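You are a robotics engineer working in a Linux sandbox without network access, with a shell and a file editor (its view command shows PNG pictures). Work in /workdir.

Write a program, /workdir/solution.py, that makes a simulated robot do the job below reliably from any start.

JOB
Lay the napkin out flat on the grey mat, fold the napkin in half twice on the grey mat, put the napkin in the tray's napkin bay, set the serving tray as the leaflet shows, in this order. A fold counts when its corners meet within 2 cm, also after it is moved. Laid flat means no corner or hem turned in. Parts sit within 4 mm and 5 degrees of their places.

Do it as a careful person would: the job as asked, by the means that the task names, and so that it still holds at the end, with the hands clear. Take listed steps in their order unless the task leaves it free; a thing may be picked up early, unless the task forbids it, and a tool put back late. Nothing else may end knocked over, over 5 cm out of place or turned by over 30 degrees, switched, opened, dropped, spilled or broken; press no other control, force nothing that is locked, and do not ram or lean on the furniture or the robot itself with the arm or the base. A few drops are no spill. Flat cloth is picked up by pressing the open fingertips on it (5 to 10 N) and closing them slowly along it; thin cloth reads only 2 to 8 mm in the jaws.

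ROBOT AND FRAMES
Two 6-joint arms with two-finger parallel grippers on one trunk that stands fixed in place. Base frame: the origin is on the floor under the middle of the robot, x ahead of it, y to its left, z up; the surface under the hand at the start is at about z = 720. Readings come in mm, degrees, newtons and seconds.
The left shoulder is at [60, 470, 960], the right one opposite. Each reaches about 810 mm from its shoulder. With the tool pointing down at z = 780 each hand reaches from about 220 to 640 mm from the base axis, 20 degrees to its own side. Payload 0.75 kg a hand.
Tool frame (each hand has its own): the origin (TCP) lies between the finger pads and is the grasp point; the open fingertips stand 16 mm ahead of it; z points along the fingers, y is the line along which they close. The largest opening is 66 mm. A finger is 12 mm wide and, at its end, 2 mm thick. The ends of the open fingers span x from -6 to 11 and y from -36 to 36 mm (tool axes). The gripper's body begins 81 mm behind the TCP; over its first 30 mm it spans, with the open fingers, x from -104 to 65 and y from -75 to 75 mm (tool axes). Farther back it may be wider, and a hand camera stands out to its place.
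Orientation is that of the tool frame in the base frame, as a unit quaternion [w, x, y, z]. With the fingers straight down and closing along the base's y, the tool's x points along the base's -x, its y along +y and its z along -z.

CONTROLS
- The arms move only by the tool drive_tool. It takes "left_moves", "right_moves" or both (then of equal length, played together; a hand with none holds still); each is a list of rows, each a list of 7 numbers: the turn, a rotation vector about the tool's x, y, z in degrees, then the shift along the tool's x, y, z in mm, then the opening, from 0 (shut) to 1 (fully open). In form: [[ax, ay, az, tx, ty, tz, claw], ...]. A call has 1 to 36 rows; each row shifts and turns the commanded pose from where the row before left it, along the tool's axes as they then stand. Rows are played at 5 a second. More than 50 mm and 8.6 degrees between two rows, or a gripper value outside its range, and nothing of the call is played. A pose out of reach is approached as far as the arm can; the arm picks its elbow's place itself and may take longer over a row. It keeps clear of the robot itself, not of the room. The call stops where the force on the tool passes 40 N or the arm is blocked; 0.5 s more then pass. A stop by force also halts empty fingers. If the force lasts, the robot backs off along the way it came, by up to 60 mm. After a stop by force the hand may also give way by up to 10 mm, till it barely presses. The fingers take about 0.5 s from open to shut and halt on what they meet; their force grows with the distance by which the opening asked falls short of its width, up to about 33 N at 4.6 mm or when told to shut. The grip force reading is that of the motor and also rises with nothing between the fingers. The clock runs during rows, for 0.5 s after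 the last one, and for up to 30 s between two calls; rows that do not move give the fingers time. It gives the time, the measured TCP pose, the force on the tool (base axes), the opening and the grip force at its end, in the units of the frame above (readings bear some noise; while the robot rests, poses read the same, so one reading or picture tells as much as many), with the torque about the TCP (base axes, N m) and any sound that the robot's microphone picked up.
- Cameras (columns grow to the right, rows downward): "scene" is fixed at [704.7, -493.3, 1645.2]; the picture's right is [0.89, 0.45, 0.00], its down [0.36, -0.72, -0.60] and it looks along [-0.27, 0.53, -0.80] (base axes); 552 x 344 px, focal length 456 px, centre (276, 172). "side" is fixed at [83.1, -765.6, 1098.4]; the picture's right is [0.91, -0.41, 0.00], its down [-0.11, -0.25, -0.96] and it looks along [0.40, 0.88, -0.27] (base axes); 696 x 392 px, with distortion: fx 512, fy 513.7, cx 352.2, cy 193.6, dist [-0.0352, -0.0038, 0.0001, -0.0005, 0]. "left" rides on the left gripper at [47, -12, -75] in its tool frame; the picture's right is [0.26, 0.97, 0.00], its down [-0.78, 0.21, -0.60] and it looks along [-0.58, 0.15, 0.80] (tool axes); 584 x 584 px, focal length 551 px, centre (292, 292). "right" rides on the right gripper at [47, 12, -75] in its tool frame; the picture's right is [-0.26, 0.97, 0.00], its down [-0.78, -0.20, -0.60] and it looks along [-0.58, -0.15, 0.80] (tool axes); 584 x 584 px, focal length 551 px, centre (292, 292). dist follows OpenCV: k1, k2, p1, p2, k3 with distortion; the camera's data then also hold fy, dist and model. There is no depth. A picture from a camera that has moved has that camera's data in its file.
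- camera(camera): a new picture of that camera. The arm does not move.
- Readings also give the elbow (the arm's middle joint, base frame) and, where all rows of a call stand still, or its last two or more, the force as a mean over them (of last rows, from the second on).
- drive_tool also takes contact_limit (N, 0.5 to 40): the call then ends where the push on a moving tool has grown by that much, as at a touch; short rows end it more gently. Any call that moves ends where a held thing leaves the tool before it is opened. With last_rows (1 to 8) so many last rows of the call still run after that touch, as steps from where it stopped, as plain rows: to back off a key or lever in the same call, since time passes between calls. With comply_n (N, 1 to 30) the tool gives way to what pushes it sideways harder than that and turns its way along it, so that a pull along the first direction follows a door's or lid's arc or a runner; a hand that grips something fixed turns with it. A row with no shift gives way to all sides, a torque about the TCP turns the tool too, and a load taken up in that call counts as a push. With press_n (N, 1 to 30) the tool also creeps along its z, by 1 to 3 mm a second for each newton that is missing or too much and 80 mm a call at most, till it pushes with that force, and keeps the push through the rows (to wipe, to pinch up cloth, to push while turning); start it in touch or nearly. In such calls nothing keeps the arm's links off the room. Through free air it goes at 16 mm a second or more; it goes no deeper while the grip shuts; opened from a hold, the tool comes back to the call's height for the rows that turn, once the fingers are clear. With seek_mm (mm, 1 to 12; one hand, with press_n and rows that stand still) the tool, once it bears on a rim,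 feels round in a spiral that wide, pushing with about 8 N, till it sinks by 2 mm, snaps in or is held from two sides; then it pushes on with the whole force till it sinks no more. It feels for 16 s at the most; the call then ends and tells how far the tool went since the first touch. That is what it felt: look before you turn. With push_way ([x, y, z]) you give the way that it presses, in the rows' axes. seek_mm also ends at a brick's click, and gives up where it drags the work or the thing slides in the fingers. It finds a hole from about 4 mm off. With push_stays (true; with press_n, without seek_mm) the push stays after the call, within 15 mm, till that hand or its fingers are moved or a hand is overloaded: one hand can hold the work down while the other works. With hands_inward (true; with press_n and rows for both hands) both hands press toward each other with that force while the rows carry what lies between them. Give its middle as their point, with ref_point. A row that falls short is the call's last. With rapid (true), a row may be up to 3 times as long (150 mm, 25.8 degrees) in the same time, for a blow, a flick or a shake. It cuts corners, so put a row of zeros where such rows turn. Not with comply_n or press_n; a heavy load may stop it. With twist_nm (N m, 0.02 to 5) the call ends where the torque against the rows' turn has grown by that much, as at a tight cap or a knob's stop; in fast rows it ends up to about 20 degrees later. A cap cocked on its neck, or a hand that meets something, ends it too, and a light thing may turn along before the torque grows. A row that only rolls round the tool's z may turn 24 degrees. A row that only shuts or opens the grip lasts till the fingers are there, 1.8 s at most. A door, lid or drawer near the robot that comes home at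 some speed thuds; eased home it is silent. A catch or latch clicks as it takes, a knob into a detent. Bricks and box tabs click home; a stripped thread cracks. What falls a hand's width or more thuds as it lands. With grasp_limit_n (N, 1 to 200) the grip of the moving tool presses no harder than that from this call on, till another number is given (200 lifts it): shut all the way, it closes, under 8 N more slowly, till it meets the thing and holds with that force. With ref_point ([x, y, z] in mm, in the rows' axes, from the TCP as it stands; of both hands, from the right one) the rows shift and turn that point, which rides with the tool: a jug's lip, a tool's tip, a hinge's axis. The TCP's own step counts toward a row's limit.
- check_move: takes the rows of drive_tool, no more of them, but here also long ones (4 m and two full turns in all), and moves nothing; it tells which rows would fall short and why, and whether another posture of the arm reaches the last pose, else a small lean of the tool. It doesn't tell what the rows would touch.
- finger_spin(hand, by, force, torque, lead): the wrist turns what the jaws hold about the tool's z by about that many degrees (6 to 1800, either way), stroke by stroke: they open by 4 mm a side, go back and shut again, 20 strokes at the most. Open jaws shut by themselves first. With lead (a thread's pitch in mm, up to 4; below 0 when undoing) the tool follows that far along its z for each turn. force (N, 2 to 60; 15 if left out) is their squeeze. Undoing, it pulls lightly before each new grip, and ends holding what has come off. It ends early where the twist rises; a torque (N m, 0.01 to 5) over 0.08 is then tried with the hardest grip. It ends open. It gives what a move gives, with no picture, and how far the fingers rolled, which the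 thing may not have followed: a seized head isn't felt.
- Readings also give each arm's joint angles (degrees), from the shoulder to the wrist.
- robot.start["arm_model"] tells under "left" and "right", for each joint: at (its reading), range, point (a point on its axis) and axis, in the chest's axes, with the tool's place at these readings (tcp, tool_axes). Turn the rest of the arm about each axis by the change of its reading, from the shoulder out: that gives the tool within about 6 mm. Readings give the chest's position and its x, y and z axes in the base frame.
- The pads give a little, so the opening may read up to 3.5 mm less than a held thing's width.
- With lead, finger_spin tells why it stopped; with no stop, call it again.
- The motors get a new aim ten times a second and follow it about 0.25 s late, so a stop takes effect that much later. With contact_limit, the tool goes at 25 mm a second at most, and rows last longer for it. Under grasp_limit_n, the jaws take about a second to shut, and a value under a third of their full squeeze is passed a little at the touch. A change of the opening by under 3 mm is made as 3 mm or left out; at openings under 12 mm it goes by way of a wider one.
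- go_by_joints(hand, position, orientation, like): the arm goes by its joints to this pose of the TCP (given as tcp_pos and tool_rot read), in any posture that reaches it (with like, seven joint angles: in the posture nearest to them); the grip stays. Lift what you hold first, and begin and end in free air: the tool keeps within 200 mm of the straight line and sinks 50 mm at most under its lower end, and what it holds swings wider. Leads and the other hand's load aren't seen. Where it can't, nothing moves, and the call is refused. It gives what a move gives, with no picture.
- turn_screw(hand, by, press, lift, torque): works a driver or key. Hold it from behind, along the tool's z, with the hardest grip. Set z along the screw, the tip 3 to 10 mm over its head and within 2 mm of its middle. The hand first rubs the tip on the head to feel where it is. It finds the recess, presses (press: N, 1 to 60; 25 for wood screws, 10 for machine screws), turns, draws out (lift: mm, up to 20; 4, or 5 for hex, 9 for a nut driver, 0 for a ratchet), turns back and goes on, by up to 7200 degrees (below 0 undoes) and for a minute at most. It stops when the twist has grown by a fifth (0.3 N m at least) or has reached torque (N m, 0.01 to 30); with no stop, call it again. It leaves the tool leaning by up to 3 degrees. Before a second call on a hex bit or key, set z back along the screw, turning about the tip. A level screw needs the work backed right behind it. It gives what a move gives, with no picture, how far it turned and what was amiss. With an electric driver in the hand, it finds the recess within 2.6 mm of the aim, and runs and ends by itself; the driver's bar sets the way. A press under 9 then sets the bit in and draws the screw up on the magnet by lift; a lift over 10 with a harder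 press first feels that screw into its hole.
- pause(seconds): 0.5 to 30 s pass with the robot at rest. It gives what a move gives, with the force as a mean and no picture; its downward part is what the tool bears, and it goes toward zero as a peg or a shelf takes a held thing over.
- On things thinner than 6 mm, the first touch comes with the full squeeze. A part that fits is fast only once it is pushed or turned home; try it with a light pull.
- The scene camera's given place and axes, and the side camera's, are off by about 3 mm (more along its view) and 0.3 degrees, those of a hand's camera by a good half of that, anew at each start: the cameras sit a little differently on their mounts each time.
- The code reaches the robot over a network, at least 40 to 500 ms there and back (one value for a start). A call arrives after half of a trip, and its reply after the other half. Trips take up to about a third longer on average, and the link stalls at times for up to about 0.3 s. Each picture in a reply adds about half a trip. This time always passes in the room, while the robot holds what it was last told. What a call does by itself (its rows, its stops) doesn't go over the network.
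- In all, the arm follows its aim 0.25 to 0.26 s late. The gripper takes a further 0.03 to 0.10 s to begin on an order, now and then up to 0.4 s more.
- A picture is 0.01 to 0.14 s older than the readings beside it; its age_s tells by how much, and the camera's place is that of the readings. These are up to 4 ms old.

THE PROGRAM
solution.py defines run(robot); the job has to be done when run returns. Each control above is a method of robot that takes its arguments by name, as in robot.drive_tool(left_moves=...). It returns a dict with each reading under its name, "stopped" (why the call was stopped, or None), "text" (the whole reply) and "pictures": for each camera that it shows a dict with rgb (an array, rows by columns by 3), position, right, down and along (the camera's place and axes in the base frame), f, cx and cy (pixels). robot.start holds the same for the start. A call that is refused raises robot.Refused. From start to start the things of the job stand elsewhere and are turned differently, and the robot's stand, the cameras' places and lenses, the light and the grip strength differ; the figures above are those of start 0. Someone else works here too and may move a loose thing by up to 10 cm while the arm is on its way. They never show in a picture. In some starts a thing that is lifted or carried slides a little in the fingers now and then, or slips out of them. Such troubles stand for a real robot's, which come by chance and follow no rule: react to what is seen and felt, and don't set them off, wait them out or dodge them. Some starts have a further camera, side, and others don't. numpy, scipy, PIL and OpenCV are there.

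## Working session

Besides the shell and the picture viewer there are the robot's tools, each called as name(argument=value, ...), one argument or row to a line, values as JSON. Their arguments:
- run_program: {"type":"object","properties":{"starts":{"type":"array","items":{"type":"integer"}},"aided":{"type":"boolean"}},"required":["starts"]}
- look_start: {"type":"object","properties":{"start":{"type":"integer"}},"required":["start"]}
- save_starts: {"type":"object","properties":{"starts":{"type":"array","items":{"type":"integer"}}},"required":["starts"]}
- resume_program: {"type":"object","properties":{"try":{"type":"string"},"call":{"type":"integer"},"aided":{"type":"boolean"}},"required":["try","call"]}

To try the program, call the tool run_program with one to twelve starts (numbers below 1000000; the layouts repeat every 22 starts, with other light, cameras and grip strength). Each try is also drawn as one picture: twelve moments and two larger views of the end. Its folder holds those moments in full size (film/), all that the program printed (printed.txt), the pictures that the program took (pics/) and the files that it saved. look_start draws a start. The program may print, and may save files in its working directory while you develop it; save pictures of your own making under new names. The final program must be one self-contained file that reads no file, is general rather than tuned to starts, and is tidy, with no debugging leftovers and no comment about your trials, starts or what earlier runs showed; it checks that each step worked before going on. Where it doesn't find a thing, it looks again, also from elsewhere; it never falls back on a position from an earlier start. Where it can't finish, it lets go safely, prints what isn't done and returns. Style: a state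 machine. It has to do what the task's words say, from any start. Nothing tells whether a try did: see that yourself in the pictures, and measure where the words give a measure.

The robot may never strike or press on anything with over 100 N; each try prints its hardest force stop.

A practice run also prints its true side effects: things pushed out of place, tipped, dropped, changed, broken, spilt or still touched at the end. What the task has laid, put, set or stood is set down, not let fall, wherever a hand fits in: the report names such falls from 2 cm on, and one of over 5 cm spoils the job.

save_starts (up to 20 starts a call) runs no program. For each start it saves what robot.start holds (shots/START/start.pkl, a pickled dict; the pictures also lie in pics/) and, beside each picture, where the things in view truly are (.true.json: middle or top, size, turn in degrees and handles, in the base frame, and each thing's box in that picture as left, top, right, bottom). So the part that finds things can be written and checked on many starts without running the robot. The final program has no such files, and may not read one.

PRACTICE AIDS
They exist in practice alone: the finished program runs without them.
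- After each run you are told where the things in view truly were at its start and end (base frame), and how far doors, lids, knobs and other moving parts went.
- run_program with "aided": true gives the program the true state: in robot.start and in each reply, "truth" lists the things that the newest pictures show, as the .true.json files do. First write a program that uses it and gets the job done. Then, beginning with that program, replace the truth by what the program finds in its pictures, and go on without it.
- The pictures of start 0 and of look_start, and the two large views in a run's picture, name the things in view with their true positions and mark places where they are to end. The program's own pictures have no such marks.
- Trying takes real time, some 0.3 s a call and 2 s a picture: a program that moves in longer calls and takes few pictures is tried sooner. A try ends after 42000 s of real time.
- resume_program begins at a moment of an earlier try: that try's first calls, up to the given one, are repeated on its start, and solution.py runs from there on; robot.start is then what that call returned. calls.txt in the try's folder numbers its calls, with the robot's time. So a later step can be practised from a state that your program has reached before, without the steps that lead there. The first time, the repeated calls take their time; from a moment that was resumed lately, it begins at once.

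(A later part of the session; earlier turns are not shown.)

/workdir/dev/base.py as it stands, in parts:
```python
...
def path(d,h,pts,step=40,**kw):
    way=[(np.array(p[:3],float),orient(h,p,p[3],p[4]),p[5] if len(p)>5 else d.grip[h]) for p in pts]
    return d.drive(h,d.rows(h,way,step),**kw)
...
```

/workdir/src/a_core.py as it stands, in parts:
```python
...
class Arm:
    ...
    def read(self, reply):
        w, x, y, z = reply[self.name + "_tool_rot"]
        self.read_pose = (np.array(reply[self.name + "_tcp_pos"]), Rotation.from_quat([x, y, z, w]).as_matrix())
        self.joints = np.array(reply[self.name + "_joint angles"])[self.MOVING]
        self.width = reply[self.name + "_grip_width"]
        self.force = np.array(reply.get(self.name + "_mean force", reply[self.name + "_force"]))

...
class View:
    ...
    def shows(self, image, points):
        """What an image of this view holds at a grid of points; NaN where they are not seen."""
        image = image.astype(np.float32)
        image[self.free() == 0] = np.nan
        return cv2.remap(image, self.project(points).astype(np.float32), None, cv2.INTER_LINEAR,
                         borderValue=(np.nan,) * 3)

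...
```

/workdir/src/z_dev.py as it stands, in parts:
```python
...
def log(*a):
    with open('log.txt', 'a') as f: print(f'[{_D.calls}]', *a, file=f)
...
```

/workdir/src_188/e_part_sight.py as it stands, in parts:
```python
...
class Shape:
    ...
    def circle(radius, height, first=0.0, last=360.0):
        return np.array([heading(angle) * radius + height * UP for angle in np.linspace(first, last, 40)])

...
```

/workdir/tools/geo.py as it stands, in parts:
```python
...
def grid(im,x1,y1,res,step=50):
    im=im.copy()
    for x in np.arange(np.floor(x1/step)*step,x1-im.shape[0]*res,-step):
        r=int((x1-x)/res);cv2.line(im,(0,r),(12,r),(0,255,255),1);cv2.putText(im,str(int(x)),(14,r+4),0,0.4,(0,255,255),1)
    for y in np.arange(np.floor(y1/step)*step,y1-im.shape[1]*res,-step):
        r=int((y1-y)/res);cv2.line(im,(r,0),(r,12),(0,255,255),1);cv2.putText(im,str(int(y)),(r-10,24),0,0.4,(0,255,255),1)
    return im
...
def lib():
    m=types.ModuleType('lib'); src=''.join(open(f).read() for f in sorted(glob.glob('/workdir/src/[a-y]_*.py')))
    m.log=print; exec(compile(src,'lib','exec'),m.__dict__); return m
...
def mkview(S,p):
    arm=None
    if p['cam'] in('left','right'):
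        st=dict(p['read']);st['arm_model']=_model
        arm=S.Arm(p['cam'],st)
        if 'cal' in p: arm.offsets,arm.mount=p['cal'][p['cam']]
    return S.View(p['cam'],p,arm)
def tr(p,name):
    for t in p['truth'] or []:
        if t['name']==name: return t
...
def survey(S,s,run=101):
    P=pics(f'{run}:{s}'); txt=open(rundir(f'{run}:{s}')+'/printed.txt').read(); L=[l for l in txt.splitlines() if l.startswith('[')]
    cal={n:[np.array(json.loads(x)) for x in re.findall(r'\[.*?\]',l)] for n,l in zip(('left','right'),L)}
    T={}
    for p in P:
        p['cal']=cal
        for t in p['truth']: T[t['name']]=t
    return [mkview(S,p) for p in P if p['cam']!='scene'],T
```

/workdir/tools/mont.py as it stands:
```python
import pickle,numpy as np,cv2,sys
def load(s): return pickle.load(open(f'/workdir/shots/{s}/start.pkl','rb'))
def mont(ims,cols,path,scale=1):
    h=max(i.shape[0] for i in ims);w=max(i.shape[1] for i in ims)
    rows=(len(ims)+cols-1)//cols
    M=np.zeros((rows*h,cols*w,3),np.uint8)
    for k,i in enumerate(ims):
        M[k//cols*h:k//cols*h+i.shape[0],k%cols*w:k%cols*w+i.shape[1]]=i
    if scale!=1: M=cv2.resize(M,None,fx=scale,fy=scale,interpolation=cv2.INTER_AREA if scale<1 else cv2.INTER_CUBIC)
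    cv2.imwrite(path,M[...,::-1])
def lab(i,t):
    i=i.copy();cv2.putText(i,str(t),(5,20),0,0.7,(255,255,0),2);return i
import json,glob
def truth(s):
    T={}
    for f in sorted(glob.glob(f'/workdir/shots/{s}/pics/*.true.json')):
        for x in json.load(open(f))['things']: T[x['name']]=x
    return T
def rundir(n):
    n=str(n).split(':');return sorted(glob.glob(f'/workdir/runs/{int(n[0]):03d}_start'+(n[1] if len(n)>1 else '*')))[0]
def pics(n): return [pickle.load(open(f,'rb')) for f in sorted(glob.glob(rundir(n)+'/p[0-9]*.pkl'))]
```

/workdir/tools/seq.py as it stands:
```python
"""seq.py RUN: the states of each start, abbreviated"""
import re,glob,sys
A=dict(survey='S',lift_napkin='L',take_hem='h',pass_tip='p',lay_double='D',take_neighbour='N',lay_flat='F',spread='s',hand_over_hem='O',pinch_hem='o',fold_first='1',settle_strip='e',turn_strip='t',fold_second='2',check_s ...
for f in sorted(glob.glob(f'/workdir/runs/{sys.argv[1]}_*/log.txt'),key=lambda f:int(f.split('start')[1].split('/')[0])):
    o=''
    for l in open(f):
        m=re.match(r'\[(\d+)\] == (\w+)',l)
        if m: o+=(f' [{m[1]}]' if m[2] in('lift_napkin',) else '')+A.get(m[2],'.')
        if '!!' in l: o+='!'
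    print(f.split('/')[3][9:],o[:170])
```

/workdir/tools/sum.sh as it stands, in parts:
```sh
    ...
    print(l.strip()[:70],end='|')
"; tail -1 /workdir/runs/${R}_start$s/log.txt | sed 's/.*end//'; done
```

```bash
cd /workdir; grep -h "rel end\|!!\|Error\|toe\|pinch w\|mouth\|flap\|NAP\| tips" runs/{212,213}_start19/log.txt | cut -c1-110; python3 tools/relief.py "212:19 213:19"; cp view/m.png view/a.png; python3 tools/row.py "212 213" 19 "top_s:0 top_s:1 top_s:2 grip!:3 laid2_s" "(450,700,790)" "(320,620,580,880)" 312; python3 -c "
import cv2,numpy as np
a=cv2.imread('view/a.png');b=cv2.imread('view/m.png');cv2.imwrite('view/m.png',cv2.resize(np.vstack([a,b]),None,fx=.8,fy=.8,interpolation=cv2.INTER_AREA))"
```

```text
[201]    mouth [8.  2.1 0. ] 0.49
[204]    toe [-1.  -8.5  0.2]
[206]    toe [0.9 8.6 0.5]
[208]    pinch w 1.9 [ 0.9 21.4 16.3]
[211] top NAP [[543, 823, 725], [543, 811, 721], [532, 619, 891], [541, 637, 882]] open 0.32 top 891.0 gaps [1
[211]    tips [ -4.3 185.3 161.3]
[214] top NAP [[543, 823, 725], [543, 811, 721], [534, 687, 860], [540, 700, 848]] open 0.3 top 860.0 gaps [12
[214]    tips [ -4.5 245.8 131.2]
[217] top NAP [[543, 823, 725], [543, 811, 721], [536, 754, 791], [544, 757, 779]] open 0.28 top 791.0 gaps [1
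[217]    tips [ -2.6 308.5  61.1]
[222] free NAP [[542, 825, 725], [543, 813, 721], [541, 810, 732], [551, 806, 722]] open 0.26 top 754.0 gaps [
[222]    rel end (crease,way,up) [[-2, 12, 0], [-1, 0, -4], [-3, -3, 7], [7, -8, -3]]
[228]    flap 68.0 122.0 4.0 [17, 17, 16, 16, 16, 16, 16, 10, 8, 8, 7, 7, 7, 7, 6, 5, 4, 4, 4, 4, 4, 5, 8, 8, 
[231]    toe [ 1.2  1.1 -0.4]
[234]    pinch w 11.0
[237] laid2 NAP [[542, 825, 725], [543, 813, 721], [531, 809, 727], [531, 801, 723]] open 0.26 top 750.0 gaps 
[245]    rel end (crease,way,up) [[6, 13, 1], [6, 1, -3], [-6, -3, 3], [-5, -11, -1]]
[201]    mouth [7.  0.1 0. ] 0.45
[204]    toe [ 0.2 -9.2 -0.2]
[206]    toe [1.4 8.3 0.2]
[208]    pinch w 2.2 [ 1.5 21.5 15.8]
[211] top NAP [[542, 824, 725], [543, 812, 721], [542, 620, 893], [545, 631, 884]] open 0.32 top 894.0 gaps [1
[211]    tips [ -4.4 184.6 161.2]
[214] top NAP [[542, 824, 725], [543, 812, 721], [543, 685, 863], [546, 694, 852]] open 0.29 top 863.0 gaps [1
[214]    tips [ -3.2 245.8 130.9]
[217] top NAP [[542, 824, 725], [543, 812, 721], [542, 752, 796], [548, 754, 784]] open 0.28 top 796.0 gaps [1
[217]    tips [ -3.1 308.6  61.6]
[222] free NAP [[542, 827, 725], [542, 815, 721], [550, 808, 734], [554, 806, 721]] open 0.27 top 753.0 gaps [
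[222]    rel end (crease,way,up) [[-5, 13, 0], [-5, 1, -4], [3, -6, 9], [7, -8, -4]]
[228]    flap 70.0 126.0 4.0 [17, 17, 16, 16, 16, 16, 15, 14, 12, 8, 8, 7, 7, 7, 6, 4, 4, 4, 4, 4, 4, 4, 4, 5,
[231]    toe [1.4 0.6 0.2]
[234]    pinch w 10.8
[237] laid2 NAP [[542, 827, 725], [542, 815, 721], [537, 812, 727], [537, 802, 723]] open 0.26 top 747.0 gaps 
[245]    rel end (crease,way,up) [[3, 13, 1], [3, 1, -3], [-3, -3, 3], [-3, -11, -1]]
```

View /workdir/view/m.png

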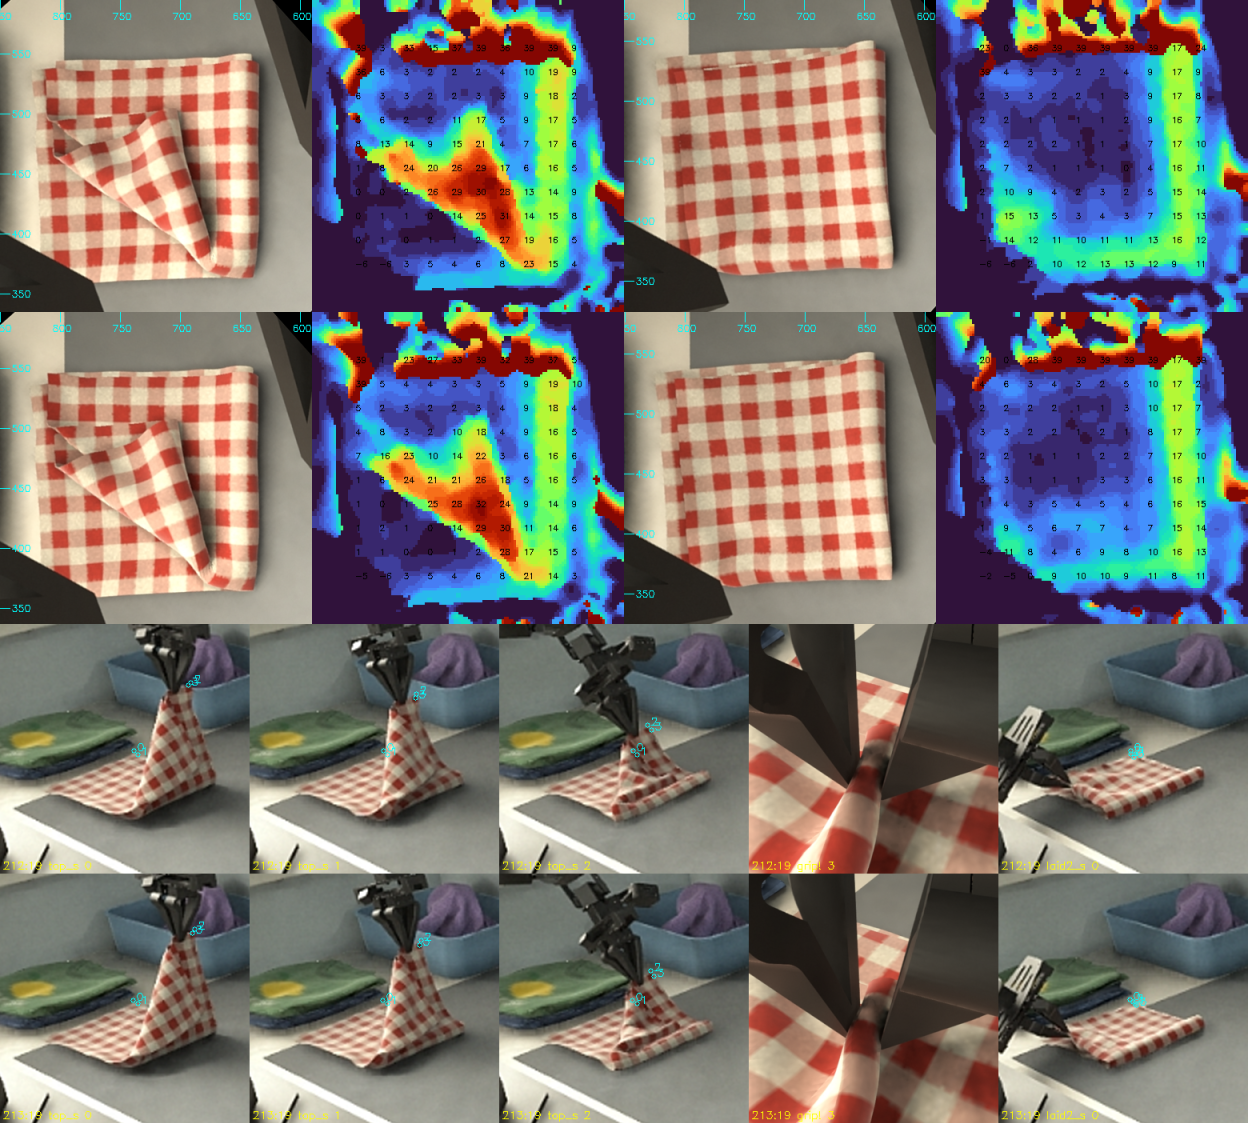

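```bash
cd /workdir; cp dev/x.py dev/x_b2.py; cp -r src src_213; python3 - <<'E'
import json,glob
for s in range(22):
    T={}
    for f in glob.glob(f'shots/{s}/**/*.true.json',recursive=True):
        d=json.load(open(f)); d=d if isinstance(d,list) else d.get('things',d.get('truth'))
        for t in d:T[t['name']]=t
    m=T['grey mat'];m=m.get('centre') or m.get('top')
    print(s,[(k[:9],[int((t.get('centre') or t.get('top'))[0]),int((t.get('centre') or t.get('top'))[1]-m[1]-280)],[int(x) for x in t.get('size',[])]) for k,t in T.items() if (t.get('centre') or t.get('top'))[1]>m[1]+200]) if s in (0,3,5,8,10,17) else 0
E
for s in 2 8 3; do echo start $s; grep -h "== settle\|== turn\|== fold_s\|pull\|swing\|seen NAP.*open 0.[45]" runs/192_start$s/log.txt | sed 's/NAP.*gaps//' | cut -c1-100 | tail -14; done
```

```text
0 []
3 []
5 []
8 []
10 []
17 []
start 2
[306]    pull [388. 572. 721.] [-27.6  41.7   0. ] swing 0
[313]    pull [596.4 257.7 721. ] [ 27.6 -41.7   0. ] swing 0
[348]    seen  [353, 337, 329, 24, 333, 333]
[370] == settle_strip t=595.4 real=2109
[374]    seen  [364, 19, 364, 8, 363, 366]
[374]    pull [540. 352. 721.] [ 70.8 119.5   0. ] swing 9
[385]    seen  [373, 18, 371, 11, 372, 373]
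[385] == turn_strip t=617.1 real=2160
[389]    seen  [373, 18, 371, 11, 372, 373]
[389]    swing 21 [570.8 543.  720. ] [484.3 587.5 720. ] to [484.3 430.7 720. ]
[400]    seen  [376, 19, 374, 11, 375, 376]
[400]    pull [428. 466. 721.] [-64.8  42.1   0. ] swing 0
[411]    seen  [368, 19, 365, 11, 366, 368]
[411] == fold_second t=651.0 real=2253
start 8
[192]    pull [358. 706. 721.] [-34.2  36.5   0. ] swing 0
[199]    pull [611.9 432.6 721. ] [ 34.1 -36.5   0. ] swing 0
[212]    pull [354. 704. 721.] [-35.   35.7   0. ] swing 0
[219]    pull [622.9 429.6 721. ] [ 35.2 -35.5   0. ] swing 0
[254]    seen  [26, 346, 354, 334, 371, 329]
[276] == settle_strip t=506.4 real=2052
[282]    seen  [5, 368, 14, 366, 373, 361]
[282]    pull [518. 442. 721.] [-23.1 280.6   0. ] swing 15
[293]    seen  [5, 372, 13, 369, 377, 364]
[293] == turn_strip t=535.4 real=2128
[297]    seen  [5, 372, 13, 369, 377, 364]
[297]    swing 18 [486.5 715.8 720. ] [415.3 775.3 720. ] to [415.3 616.9 720. ]
[308]    seen  [6, 375, 12, 374, 381, 368]
[308] == fold_second t=556.5 real=2176
start 3
[132]    pull [430. 458. 721.] [-26.8  42.2   0. ] swing 0
[139]    pull [591.3 202.2 721. ] [ 26.8 -42.2   0. ] swing 0
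[178]    seen  [344, 335, 34, 338, 356, 352]
[212] == settle_strip t=370.3 real=1252
[216]    seen  [38, 376, 16, 374, 389, 360]
[216]    pull [508. 272. 721.] [64.1  6.8  0. ] swing 5
[227]    seen  [36, 374, 15, 373, 387, 360]
[227] == turn_strip t=393.0 real=1305
[231]    seen  [36, 374, 15, 373, 387, 360]
[231]    swing 23 [569.7 448.8 720. ] [481.  529.5 720. ] to [481.  367.6 720. ]
[242]    seen  [35, 375, 15, 374, 389, 360]
[242] == fold_second t=414.9 real=1355
[377]    seen  [300, 351, 316, 309, 523, 35]
[390]    seen  [300, 351, 316, 309, 523, 35]
```

```bash
cd /workdir; python3 tools/seq.py 192 | cut -c1-700; cat tools/st.py; python3 -c "
import json,glob
f=glob.glob('shots/0/**/*.true.json',recursive=True)[0];print(f,open(f).read()[:300])"
```

```text
0 S [24]LhDNFsOo1e! [227]LhDNFsOo1e.
1 S [24]LhDN! [62]LhphphDNFs! [233]LhDNFsOo1e.
2 S [24]LhDNFsOo1et! [221]LhDNFsOo1et2c [439]Lhp.
3 S [24]LhDNFsOo1et2c [271]LhphphDNFs! [381]Lh.
4 S [24]LhphphDNFsOo1et2c [315]L! [331]Lhphph.
5 S [24]LhDNFsOo!s! [183]LhphphDNFsOo1et2c [420]Lh.
6 S [24]LhphphDNFs! [246]L! [268]LhDNFs! [415]L! [436]LhDN.
8 S [24]LhDN! [62]Lhphph!hDNFsOo1et2c [338]Lhp.
10 S [24]LhphphDNFsOo1!s! [204]LhDN! [246]L! [265]LhDNFsOo!.
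12 S [24]LhDN! [63]L! [84]L! [102]LhDNFs! [239]L! [260]LhDNF!hp!hp!hp!hp!hp!hp!hp!hp!hp!hp!hp!hp!hp!hp!hp!hp!hp!hp!hp!hp!hp!h!h!h!h!.
17 S [24]LhDNFsOo1et2c [255]L! [272]Lhphp!hp!hp!hp!hp.
19 S [24]LhDNFsOo!s! [152]LhphphDNFs! [341]LhDNF.
"""st.py RUN:start "[(state,k),...]" N box cols : top mosaics of the k-th look of a state"""
import sys;sys.path.insert(0,'/workdir/tools')
from geo import *
import warnings;warnings.simplefilter('ignore')
S=lib();N=int(sys.argv[2]);box=eval(sys.argv[3]);ims=[]
for r,st,k in eval(sys.argv[1]):
    P=pics(r);G=[]
    for i,p in enumerate(P):
        if p['tag']=='down' and p['state']==st:
            if i and P[i-1]['tag']=='down' and P[i-1]['state']==st and G and p['calls']-P[i-1]['calls']<4: G[-1].append(p)
            else: G.append([p])
    if k>=len(G): ims.append(np.zeros((N,N,3),np.uint8));continue
    res=(box[1]-box[0])/N; xs=np.arange(box[1],box[0],-res)[:N];ys=np.arange(box[3],box[2],-res)[:N]
    X=np.stack([*np.meshgrid(xs,ys,indexing='ij'),np.full((len(xs),len(ys)),721.)],-1)
    im=np.full((len(xs),len(ys),3),np.nan,np.float32)
    for p in G[k]:
        v=mkview(S,p);a=v.shows(v.rgb,X);im=np.where(np.isnan(im),a,im)
    im=grid(np.nan_to_num(im).astype(np.uint8),box[1],box[3],res,100);n=tr(G[k][-1],'napkin')
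    for j,c in enumerate(n['own_corners'] if n else []):
        u=(int((box[3]-c[1])/res),int((box[1]-c[0])/res));cv2.circle(im,u,4,(0,255,255),1);cv2.putText(im,str(j),(u[0]+5,u[1]),0,0.5,(0,255,255),1)
    cv2.putText(im,f"{r} {st} {k}",(3,N-6),0,0.5,(255,255,0),1);ims.append(im)
mont(ims,int(sys.argv[4]),'/workdir/view/m.png')
shots/0/pics/000_side.true.json {"time_s": 0.0, "things": [{"name": "napkin", "centre": [333.0, 119.0, 747.0], "corners": [[364.0, 22.0, 734.0], [442.0, 194.0, 727.0], [267.0, 235.0, 727.0], [263.0, 62.0, 727.0]], "top_z": 803.0, "own_corners": [[267.0, 235.0, 727.0], [263.0, 62.0, 727.0], [325.0, 111.0, 797.0], [442.0, 194.0, 727
```

```bash
cd /workdir; python3 - <<'E'
import json,glob
for s in (0,3,5,8,10,17):
    T={}
    for f in glob.glob(f'shots/{s}/**/*.true.json',recursive=True):
        for t in json.load(open(f))['things']:T[t['name']]=t
    m=T['grey mat'];m=m.get('centre') or m.get('top')
    print(s,[(k[:14],[int((t.get('centre') or t.get('top'))[0]),int((t.get('centre') or t.get('top'))[1]-m[1]-280)],[int(x) for x in t.get('size',[])]) for k,t in T.items() if (t.get('centre') or t.get('top'))[1]>m[1]+200])
E
cat > tools/first.py <<'E'
"""first.py RUN state N box cols: the first look of every visit of a state, in all starts"""
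import sys,re,subprocess;sys.path.insert(0,'/workdir/tools')
from geo import *
import warnings;warnings.simplefilter('ignore')
S=lib();run,st,N,half,cols=sys.argv[1],sys.argv[2],int(sys.argv[3]),int(sys.argv[4]),int(sys.argv[5]);which=int(sys.argv[6]) if len(sys.argv)>6 else 0;ims=[]
for d in sorted(glob.glob(f'/workdir/runs/{run}_start*'),key=lambda d:int(d.split('start')[1])):
    s=d.split('start')[1];P=pics(f'{run}:{s}');marks=[(int(a),b) for a,b in re.findall(r'\[(\d+)\] == (\w+)',open(d+'/log.txt').read())]
    for (a,name),(b,nxt) in zip(marks,marks[1:]):
        if name!=st: continue
        G=[]
        for p in P:
            if p['tag']=='down' and a<p['calls']<=b:
                if G and p['calls']-G[-1][-1]['calls']<4: G[-1].append(p)
                else: G.append([p])
        if not G: continue
        g=G[which];n=tr(g[-1],'napkin');c=n['centre'] if n else (450,350);box=(c[0]-half,c[0]+half,c[1]-half,c[1]+half);res=2*half/N
        X=np.stack([*np.meshgrid(box[1]-res*np.arange(N),box[3]-res*np.arange(N),indexing='ij'),np.full((N,N),721.)],-1);im=np.full((N,N,3),np.nan,np.float32)
        for p in g:
            v=mkview(S,p);im=np.where(np.isnan(im),v.shows(cv2.GaussianBlur(v.rgb,(0,0),1),X),im)
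        im=grid(np.nan_to_num(im).astype(np.uint8),box[1],box[3],res,200)
        for j,q in enumerate(n['own_corners'] if n else []):
            u=(int((box[3]-q[1])/res),int((box[1]-q[0])/res));cv2.circle(im,u,3,(0,255,255),1);cv2.putText(im,str(j),(u[0]+4,u[1]),0,0.4,(0,255,255),1)
        cv2.putText(im,f"{s} [{a}] {'FAIL' if nxt=='recover' else ''} n{len(G)}",(3,N-6),0,0.5,(255,255,0),1);ims.append(im)
mont(ims,cols,'/workdir/view/m.png')
E
python3 tools/first.py 192 spread 220 300 7
```

```text
0 []
3 []
5 []
8 []
10 []
17 []
```

View /workdir/view/m.png

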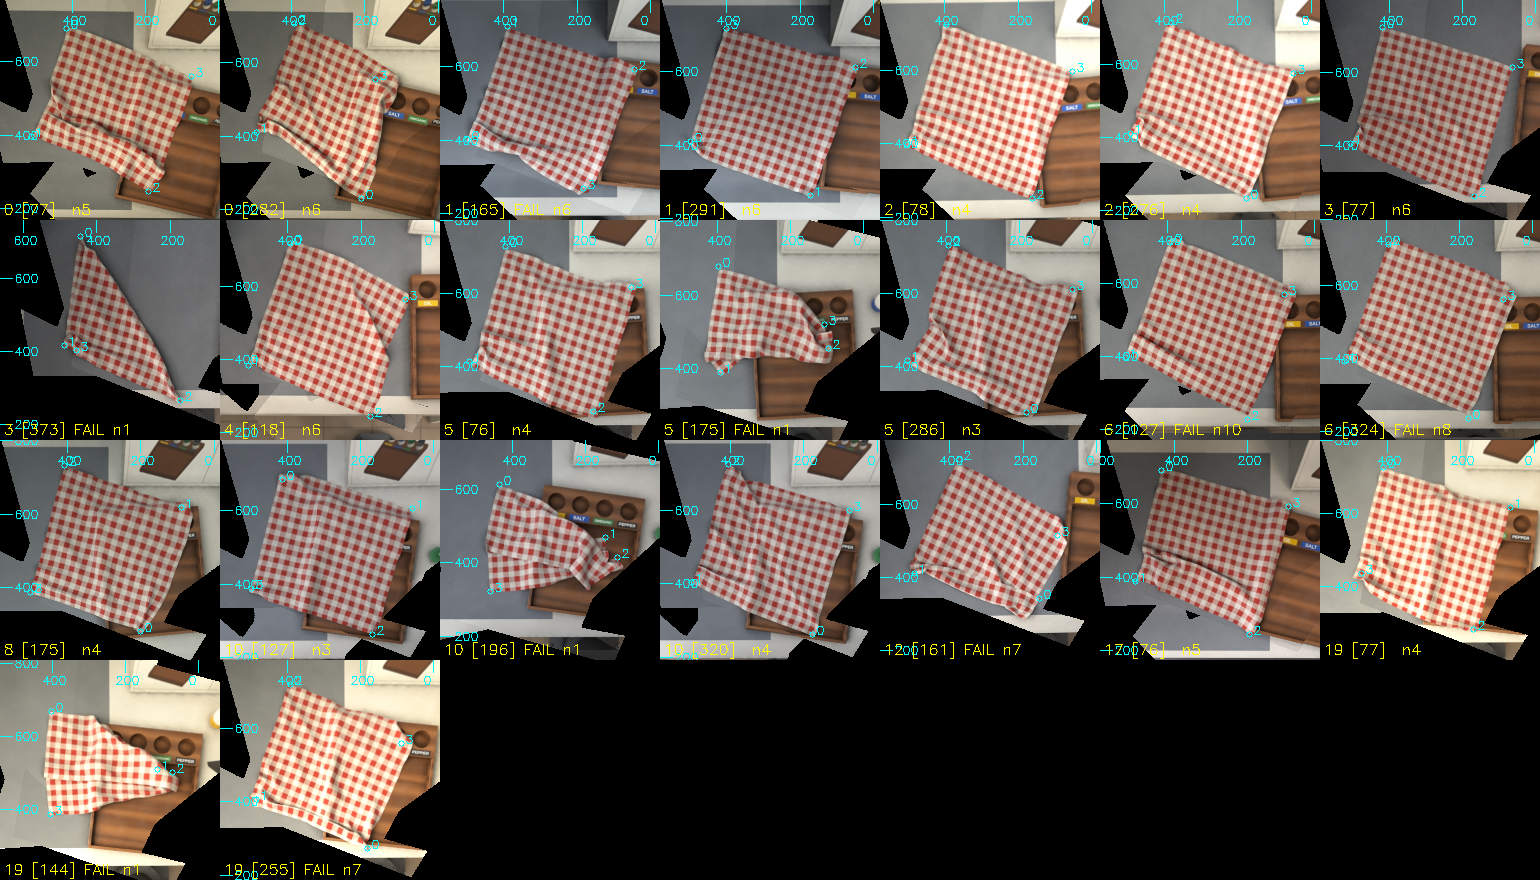

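```bash
cd /workdir; wc src/*.py dev/*.py; cat src/a_core.py
```

```text
   630   3904  30640 src/a_core.py
    71    434   3563 src/b_calib.py
    98    484   3949 src/c_plan.py
   181   1233  10342 src/d_cloth_sight.py
   107    836   6370 src/e_part_sight.py
   474   3274  27293 src/f_cloth.py
   371   2578  20030 src/g_parts.py
    95    490   4921 src/h_job.py
   106    763   6385 src/z_dev.py
    73    250   4097 dev/base.py
    24     45   1090 dev/c1.py
    10     27   1032 dev/e1.py
    15     44    928 dev/e10.py
    11     36   1014 dev/e11.py
     8     20    518 dev/e12.py
    22     50   1357 dev/e13.py
     5     10    322 dev/e14.py
    12     37    756 dev/e15.py
    10     45    616 dev/e16.py
    19     68   1428 dev/e17.py
    14     53    975 dev/e18.py
    20     64   1091 dev/e19.py
    14     48   1096 dev/e2.py
     7     17    459 dev/e20.py
    13     43    988 dev/e21.py
    16     49    789 dev/e22.py
    11     43    707 dev/e23.py
     8     17    491 dev/e24.py
    17     40    940 dev/e25.py
     4     14    346 dev/e26.py
    24     85   1987 dev/e27.py
    15     55   1261 dev/e28.py
    15     63   1379 dev/e29.py
    10     34    629 dev/e3.py
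     8     22    593 dev/e30.py
    24     73   1860 dev/e31.py
     6     22    610 dev/e32.py
     9     34    789 dev/e33.py
    14     40    948 dev/e34.py
     7     23    485 dev/e35.py
     5     18    321 dev/e36.py
    10     32    748 dev/e37.py
    14     41    887 dev/e38.py
     9     32    621 dev/e39.py
    13     30    759 dev/e4.py
    12     37    790 dev/e40.py
     4     15    289 dev/e41.py
    12     36    811 dev/e42.py
     6     19    398 dev/e5.py
     6     19    302 dev/e6.py
    10     31    584 dev/e7.py
    19     50   1287 dev/e8.py
    11     28    814 dev/e9.py
    99    319   5620 dev/lib1.py
   148    528  10706 dev/lib2.py
    18    101    966 dev/main.py
    17     31    825 dev/s1.py
     8     51    369 dev/toss.py
    65    759   4629 dev/x.py
    15    159   1091 dev/x1.py
    65    759   4629 dev/x_b2.py
   102    893   6576 dev/x_fold.py
    36    263   1925 dev/x_trace.py
  3302  19718 191021 total
"""Lay out and fold a napkin, put it in the tray's bay and set the condiment tray.

Lengths are in mm and angles in degrees; places are in the robot's base frame.
"""
import warnings

import cv2
import numpy as np
from scipy import ndimage
from scipy.optimize import least_squares
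from scipy.spatial.transform import Rotation

TABLE = 720.0
UP = np.array([0.0, 0.0, 1.0])


class Trouble(Exception):
    """A step did not work out."""


# ---------------------------------------------------------------- geometry

def turn(*vector):
    return Rotation.from_rotvec(np.ravel(vector), degrees=True).as_matrix()


def turn_vector(matrix):
    return Rotation.from_matrix(matrix).as_rotvec(degrees=True)


def turn_between(a, b):
    axis = np.cross(a, b)
    return turn(unit(axis) * np.degrees(np.arctan2(norm(axis), np.dot(a, b))))


def norm(v):
    return np.linalg.norm(v, axis=-1)


def unit(v):
    v = np.asarray(v, float)
    return v / np.maximum(norm(v), 1e-9)[..., None]


def heading(angle):
    return np.array([np.cos(np.radians(angle)), np.sin(np.radians(angle)), 0.0])


def bearing(v):
    return np.degrees(np.arctan2(v[1], v[0]))


def wrap(angle, period=360.0):
    return (angle + period / 2) % period - period / 2


def at(p, z):
    return np.array([p[0], p[1], z], float)


def ease(t):
    return t * t * (3 - 2 * t)


# -------------------------------------------------------------------- arms

JAW = 66.0          # widest opening
TIP = 16.0          # the fingertips stand this far ahead of the TCP
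ROLL = 168.0        # the wrist rolls this far either way
FINGERS_DOWN = np.diag([-1.0, 1.0, -1.0])
CAMERA_PLACE, CAMERA_SIGHT = np.array([47.0, -12.0, -75.0]), np.array([-0.58, 0.15, 0.80])


def facing(yaw, lean=0.0, side=0.0):
    """Tool axes with the fingers down and closing across yaw, then leaning toward it and to its left."""
    return turn(0, 0, yaw) @ turn(side, -lean, 0) @ FINGERS_DOWN


class Arm:
    """Kinematics of one arm, with the offsets between its motors and its links."""

    LINKS = np.array([[0, 0, 0], [60, 0, 300], [0, 0, 300], [0, 0, 0], [0, 0, 0], [0, 0, 200]], float)
    MOVING = [0, 1, 3, 4, 5, 6]
    GIVE = np.array([0, 1.75, 2.1, 0, 0, 0]) * 1e-4     # degrees for each N mm
    BENCH = np.array([208.0, 615.0, 836.0])     # a corner of the bench that the arms stand on
    HAND = np.array([[-30, 0, -96, 44], [0, 0, -96, 38], [0, 0, -150, 14],
                     [0, 0, -200, 10], [0, 60, -96, 24], [0, -60, -96, 24]], float)  # balls round the hand: place in tool axes, radius

    def __init__(self, name, start):
        model = start["arm_model"][name]
        self.name, self.side = name, 1 if name == "left" else -1
        self.shoulder = np.array(model["point"][1]) + start["chest position"]
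        s = model["axis"][0][2]
        self.axes = np.array([[0, 0, s], [0, 1, 0], [0, 1, 0], [0, 0, s], [0, 1, 0], [0, 0, s]], float)
        self.limits = np.array(model["range"])[self.MOVING]
        self.offsets = np.zeros(6)
        self.mount = np.zeros(6)
        self.lag, self.slack = np.zeros(6), np.zeros(6)
        self.read(start)
        self.command = self.read_pose
        self.opening = min(self.width, JAW)

    def read(self, reply):
        w, x, y, z = reply[self.name + "_tool_rot"]
        self.read_pose = (np.array(reply[self.name + "_tcp_pos"]), Rotation.from_quat([x, y, z, w]).as_matrix())
        self.joints = np.array(reply[self.name + "_joint angles"])[self.MOVING]
        self.width = reply[self.name + "_grip_width"]
        self.force = np.array(reply.get(self.name + "_mean force", reply[self.name + "_force"]))

    def chain(self, q):
        """The tool's pose, and each joint's axis and place."""
        p, R, axes, places = self.shoulder, np.eye(3), [], []
        for axis, link, angle in zip(self.axes, self.LINKS, q):
            axes.append(R @ axis)
            places.append(p)
            R = R @ turn(axis * angle)
            p = p + R @ link
        return p, R, np.array(axes), np.array(places)

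    def solve(self, p, R, near=np.zeros(6)):
        """Joint angles for a pose, elbow up and forearm rolled as in near; None if it is too far or too near."""
        wrist = p - R @ self.LINKS[5] - self.shoulder
        upper, fore, far = norm(self.LINKS[1]), norm(self.LINKS[2]), norm(wrist)
        if not 60 < far < upper + fore - 2:
            return None
        crank = np.degrees(np.arctan2(self.LINKS[1, 0], self.LINKS[1, 2]))
        lean = np.degrees(np.arctan2(norm(wrist[:2]), wrist[2])
                          - np.arccos((upper ** 2 + far ** 2 - fore ** 2) / (2 * upper * far)))
        bend = np.degrees(np.arccos((far ** 2 - upper ** 2 - fore ** 2) / (2 * upper * fore)))
        rest = (turn(0, 0, bearing(wrist)) @ turn(0, lean + bend, 0)).T @ R
        s = self.axes[0, 2]
        roll = s * near[3] + wrap(bearing(rest[:, 2]) - s * near[3], 180)
        rest = turn(0, 0, -roll) @ rest
        pitch = np.degrees(np.arctan2(rest[0, 2], rest[2, 2]))
        spin = bearing((turn(0, -pitch, 0) @ rest)[:, 0])
        return np.array([s * bearing(wrist), lean - crank, bend + crank, s * roll, pitch, s * spin])

    def posture(self, p, R):
        """The joint angles for a pose close to the present one."""
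        q = self.solve(p, R, self.joints)
        if q is None:
            raise Trouble(f"the {self.name} hand cannot reach {np.round(p)}")
        return q

    def reaches(self, p, R, spare=1.0):
        q, margin = self.solve(p, R), spare * np.array([2, 2, 2, 5, 5, 5])
        if q is None or not 23 + margin[2] < q[2] < 155 - margin[2]:
            return False
        hand = p + self.HAND[:, :3] @ R.T
        if np.any(norm(np.maximum(np.abs(hand) - self.BENCH, 0)) < self.HAND[:, 3] + 4 * spare) or p[0] < 190 and p[2] < 880:
            return False
        q = q - self.offsets
        return bool(np.all(q > self.limits[:, 0] + margin) and np.all(q < self.limits[:, 1] - margin))

    def line(self, first, p, R):
        """Joint angles that take the TCP straight from a posture to a pose, without swinging the wrist over."""
        last = self.solve(p, R)
        if last is None:
            raise Trouble(f"the {self.name} hand cannot reach {np.round(p)}")
        ends = np.array([[*place, *self.stance(place, axes)] for place, axes in (self.chain(first)[:2], (p, R))])
        keys = np.linspace(*ends, 13)
        try:
            q = [first]
            for key in keys[1:-1]:
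                q.append(self.solve(key[:3], self.nearest_attitude(key[:3], *key[3:], spare=0.0), q[-1]))
            q = np.array(q + [self.solve(p, R, q[-1])])
            steps = np.abs(np.diff(q[:, 3:], axis=0))
            if (steps.max() < 40 and np.abs(q[:, 3]).max() < 140 and np.abs(q[:, 5]).max() < 174
                    and steps[np.abs(q[1:, 4]) < 8, 0].sum() < 6):
                return q
        except Trouble:
            pass
        if abs(last[4]) < 3:
            last[3], last[5] = first[3], np.clip(last[3] + last[5] - first[3], -ROLL, ROLL)
        q = np.linspace(first, last, 13)
        share = np.concatenate([[0], np.cumsum(np.clip(np.abs(q[1:, 4] + q[:-1, 4]) / 2 - 6, 0.01, 15))])
        rolled = first[3] + (last[3] - first[3]) * share / share[-1]
        q[:, 3], q[:, 5] = rolled, np.clip(q[:, 5] + q[:, 3] - rolled, -174, 174)
        for joints, key in zip(q[1:-1], keys[1:-1]):
            for _ in range(4):
                here, _, axes, places = self.chain(joints)
                step = np.linalg.lstsq(np.cross(axes[:3], here - places[:3]).T, key[:3] - here, rcond=0.05)[0]
                joints[:3] = np.clip(joints[:3] + np.clip(np.degrees(step), -15, 15), [-170, -100, 25], [170, 68, 153])
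        return q

    def yielding(self, q, newtons):
        """How far beyond a posture the soft joints must be sent to press down that hard in it."""
        p, _, axes, places = self.chain(q)
        return (np.cross(p - places, -UP) * axes).sum(1) * self.GIVE * newtons

    def play(self, q):
        """How far friction holds each joint behind its aim; the shoulder's grows with its load."""
        return np.array([0.1, 0.07 + 0.0017 * norm((self.chain(q)[3][5] - self.shoulder)[:2]), 0.26, 0.1, 0.15, 0.1])

    def row(self, p, R, opening):
        """The row that moves the command on to a pose; slack keeps which way each joint was last pulled."""
        (last_p, last_R), self.command, self.opening = self.command, (p, R), opening
        before, after = self.solve(last_p, last_R, self.joints), self.solve(p, R, self.joints)
        if before is not None and after is not None:
            self.slack = np.clip(self.slack + wrap(after - before) / self.play(after), -1, 1)
        return [float(v) for v in (*turn_vector(last_R.T @ R), *(last_R.T @ (p - last_p)), np.clip(opening / JAW, 0, 1))]

    def gauge(self):
        """Note how far the joints lag behind their aims; the hand must be free."""
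        self.lag = self.posture(*self.command) - self.posture(*self.read_pose)

    def error(self, q, offsets=None):
        """The shift and turn that take a read pose to the true one."""
        p, R = self.chain(q)[:2]
        true_p, true_R = self.chain(q + (self.offsets if offsets is None else offsets))[:2]
        change = true_R @ R.T
        return true_p - change @ p, change

    @property
    def pose(self):
        shift, change = self.error(self.joints)
        return shift + change @ self.read_pose[0], change @ self.read_pose[1]

    @property
    def place(self):
        return self.pose[0]

    @property
    def tips(self):
        p, R = self.pose
        return p + R[:, 2] * TIP

    @property
    def holds(self):
        return self.opening == 0 and self.width > 0.25

    def azimuth(self, p):
        return bearing(np.asarray(p[:2]) - self.shoulder[:2])

    def attitude(self, p, lean=0.0, roll=0.0, side=0.0):
        """Fingers down, rolled about themselves, then leaning away from the shoulder and to its left."""
        return facing(self.azimuth(p), lean, side) @ turn(0, 0, -roll)

    def stance(self, p, R):
        """The lean, roll and side that attitude() takes for this pose."""
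        local = turn(0, 0, -self.azimuth(p)) @ R
        swing = turn_between(-UP, local[:, 2])
        side, back, _ = turn_vector(swing)
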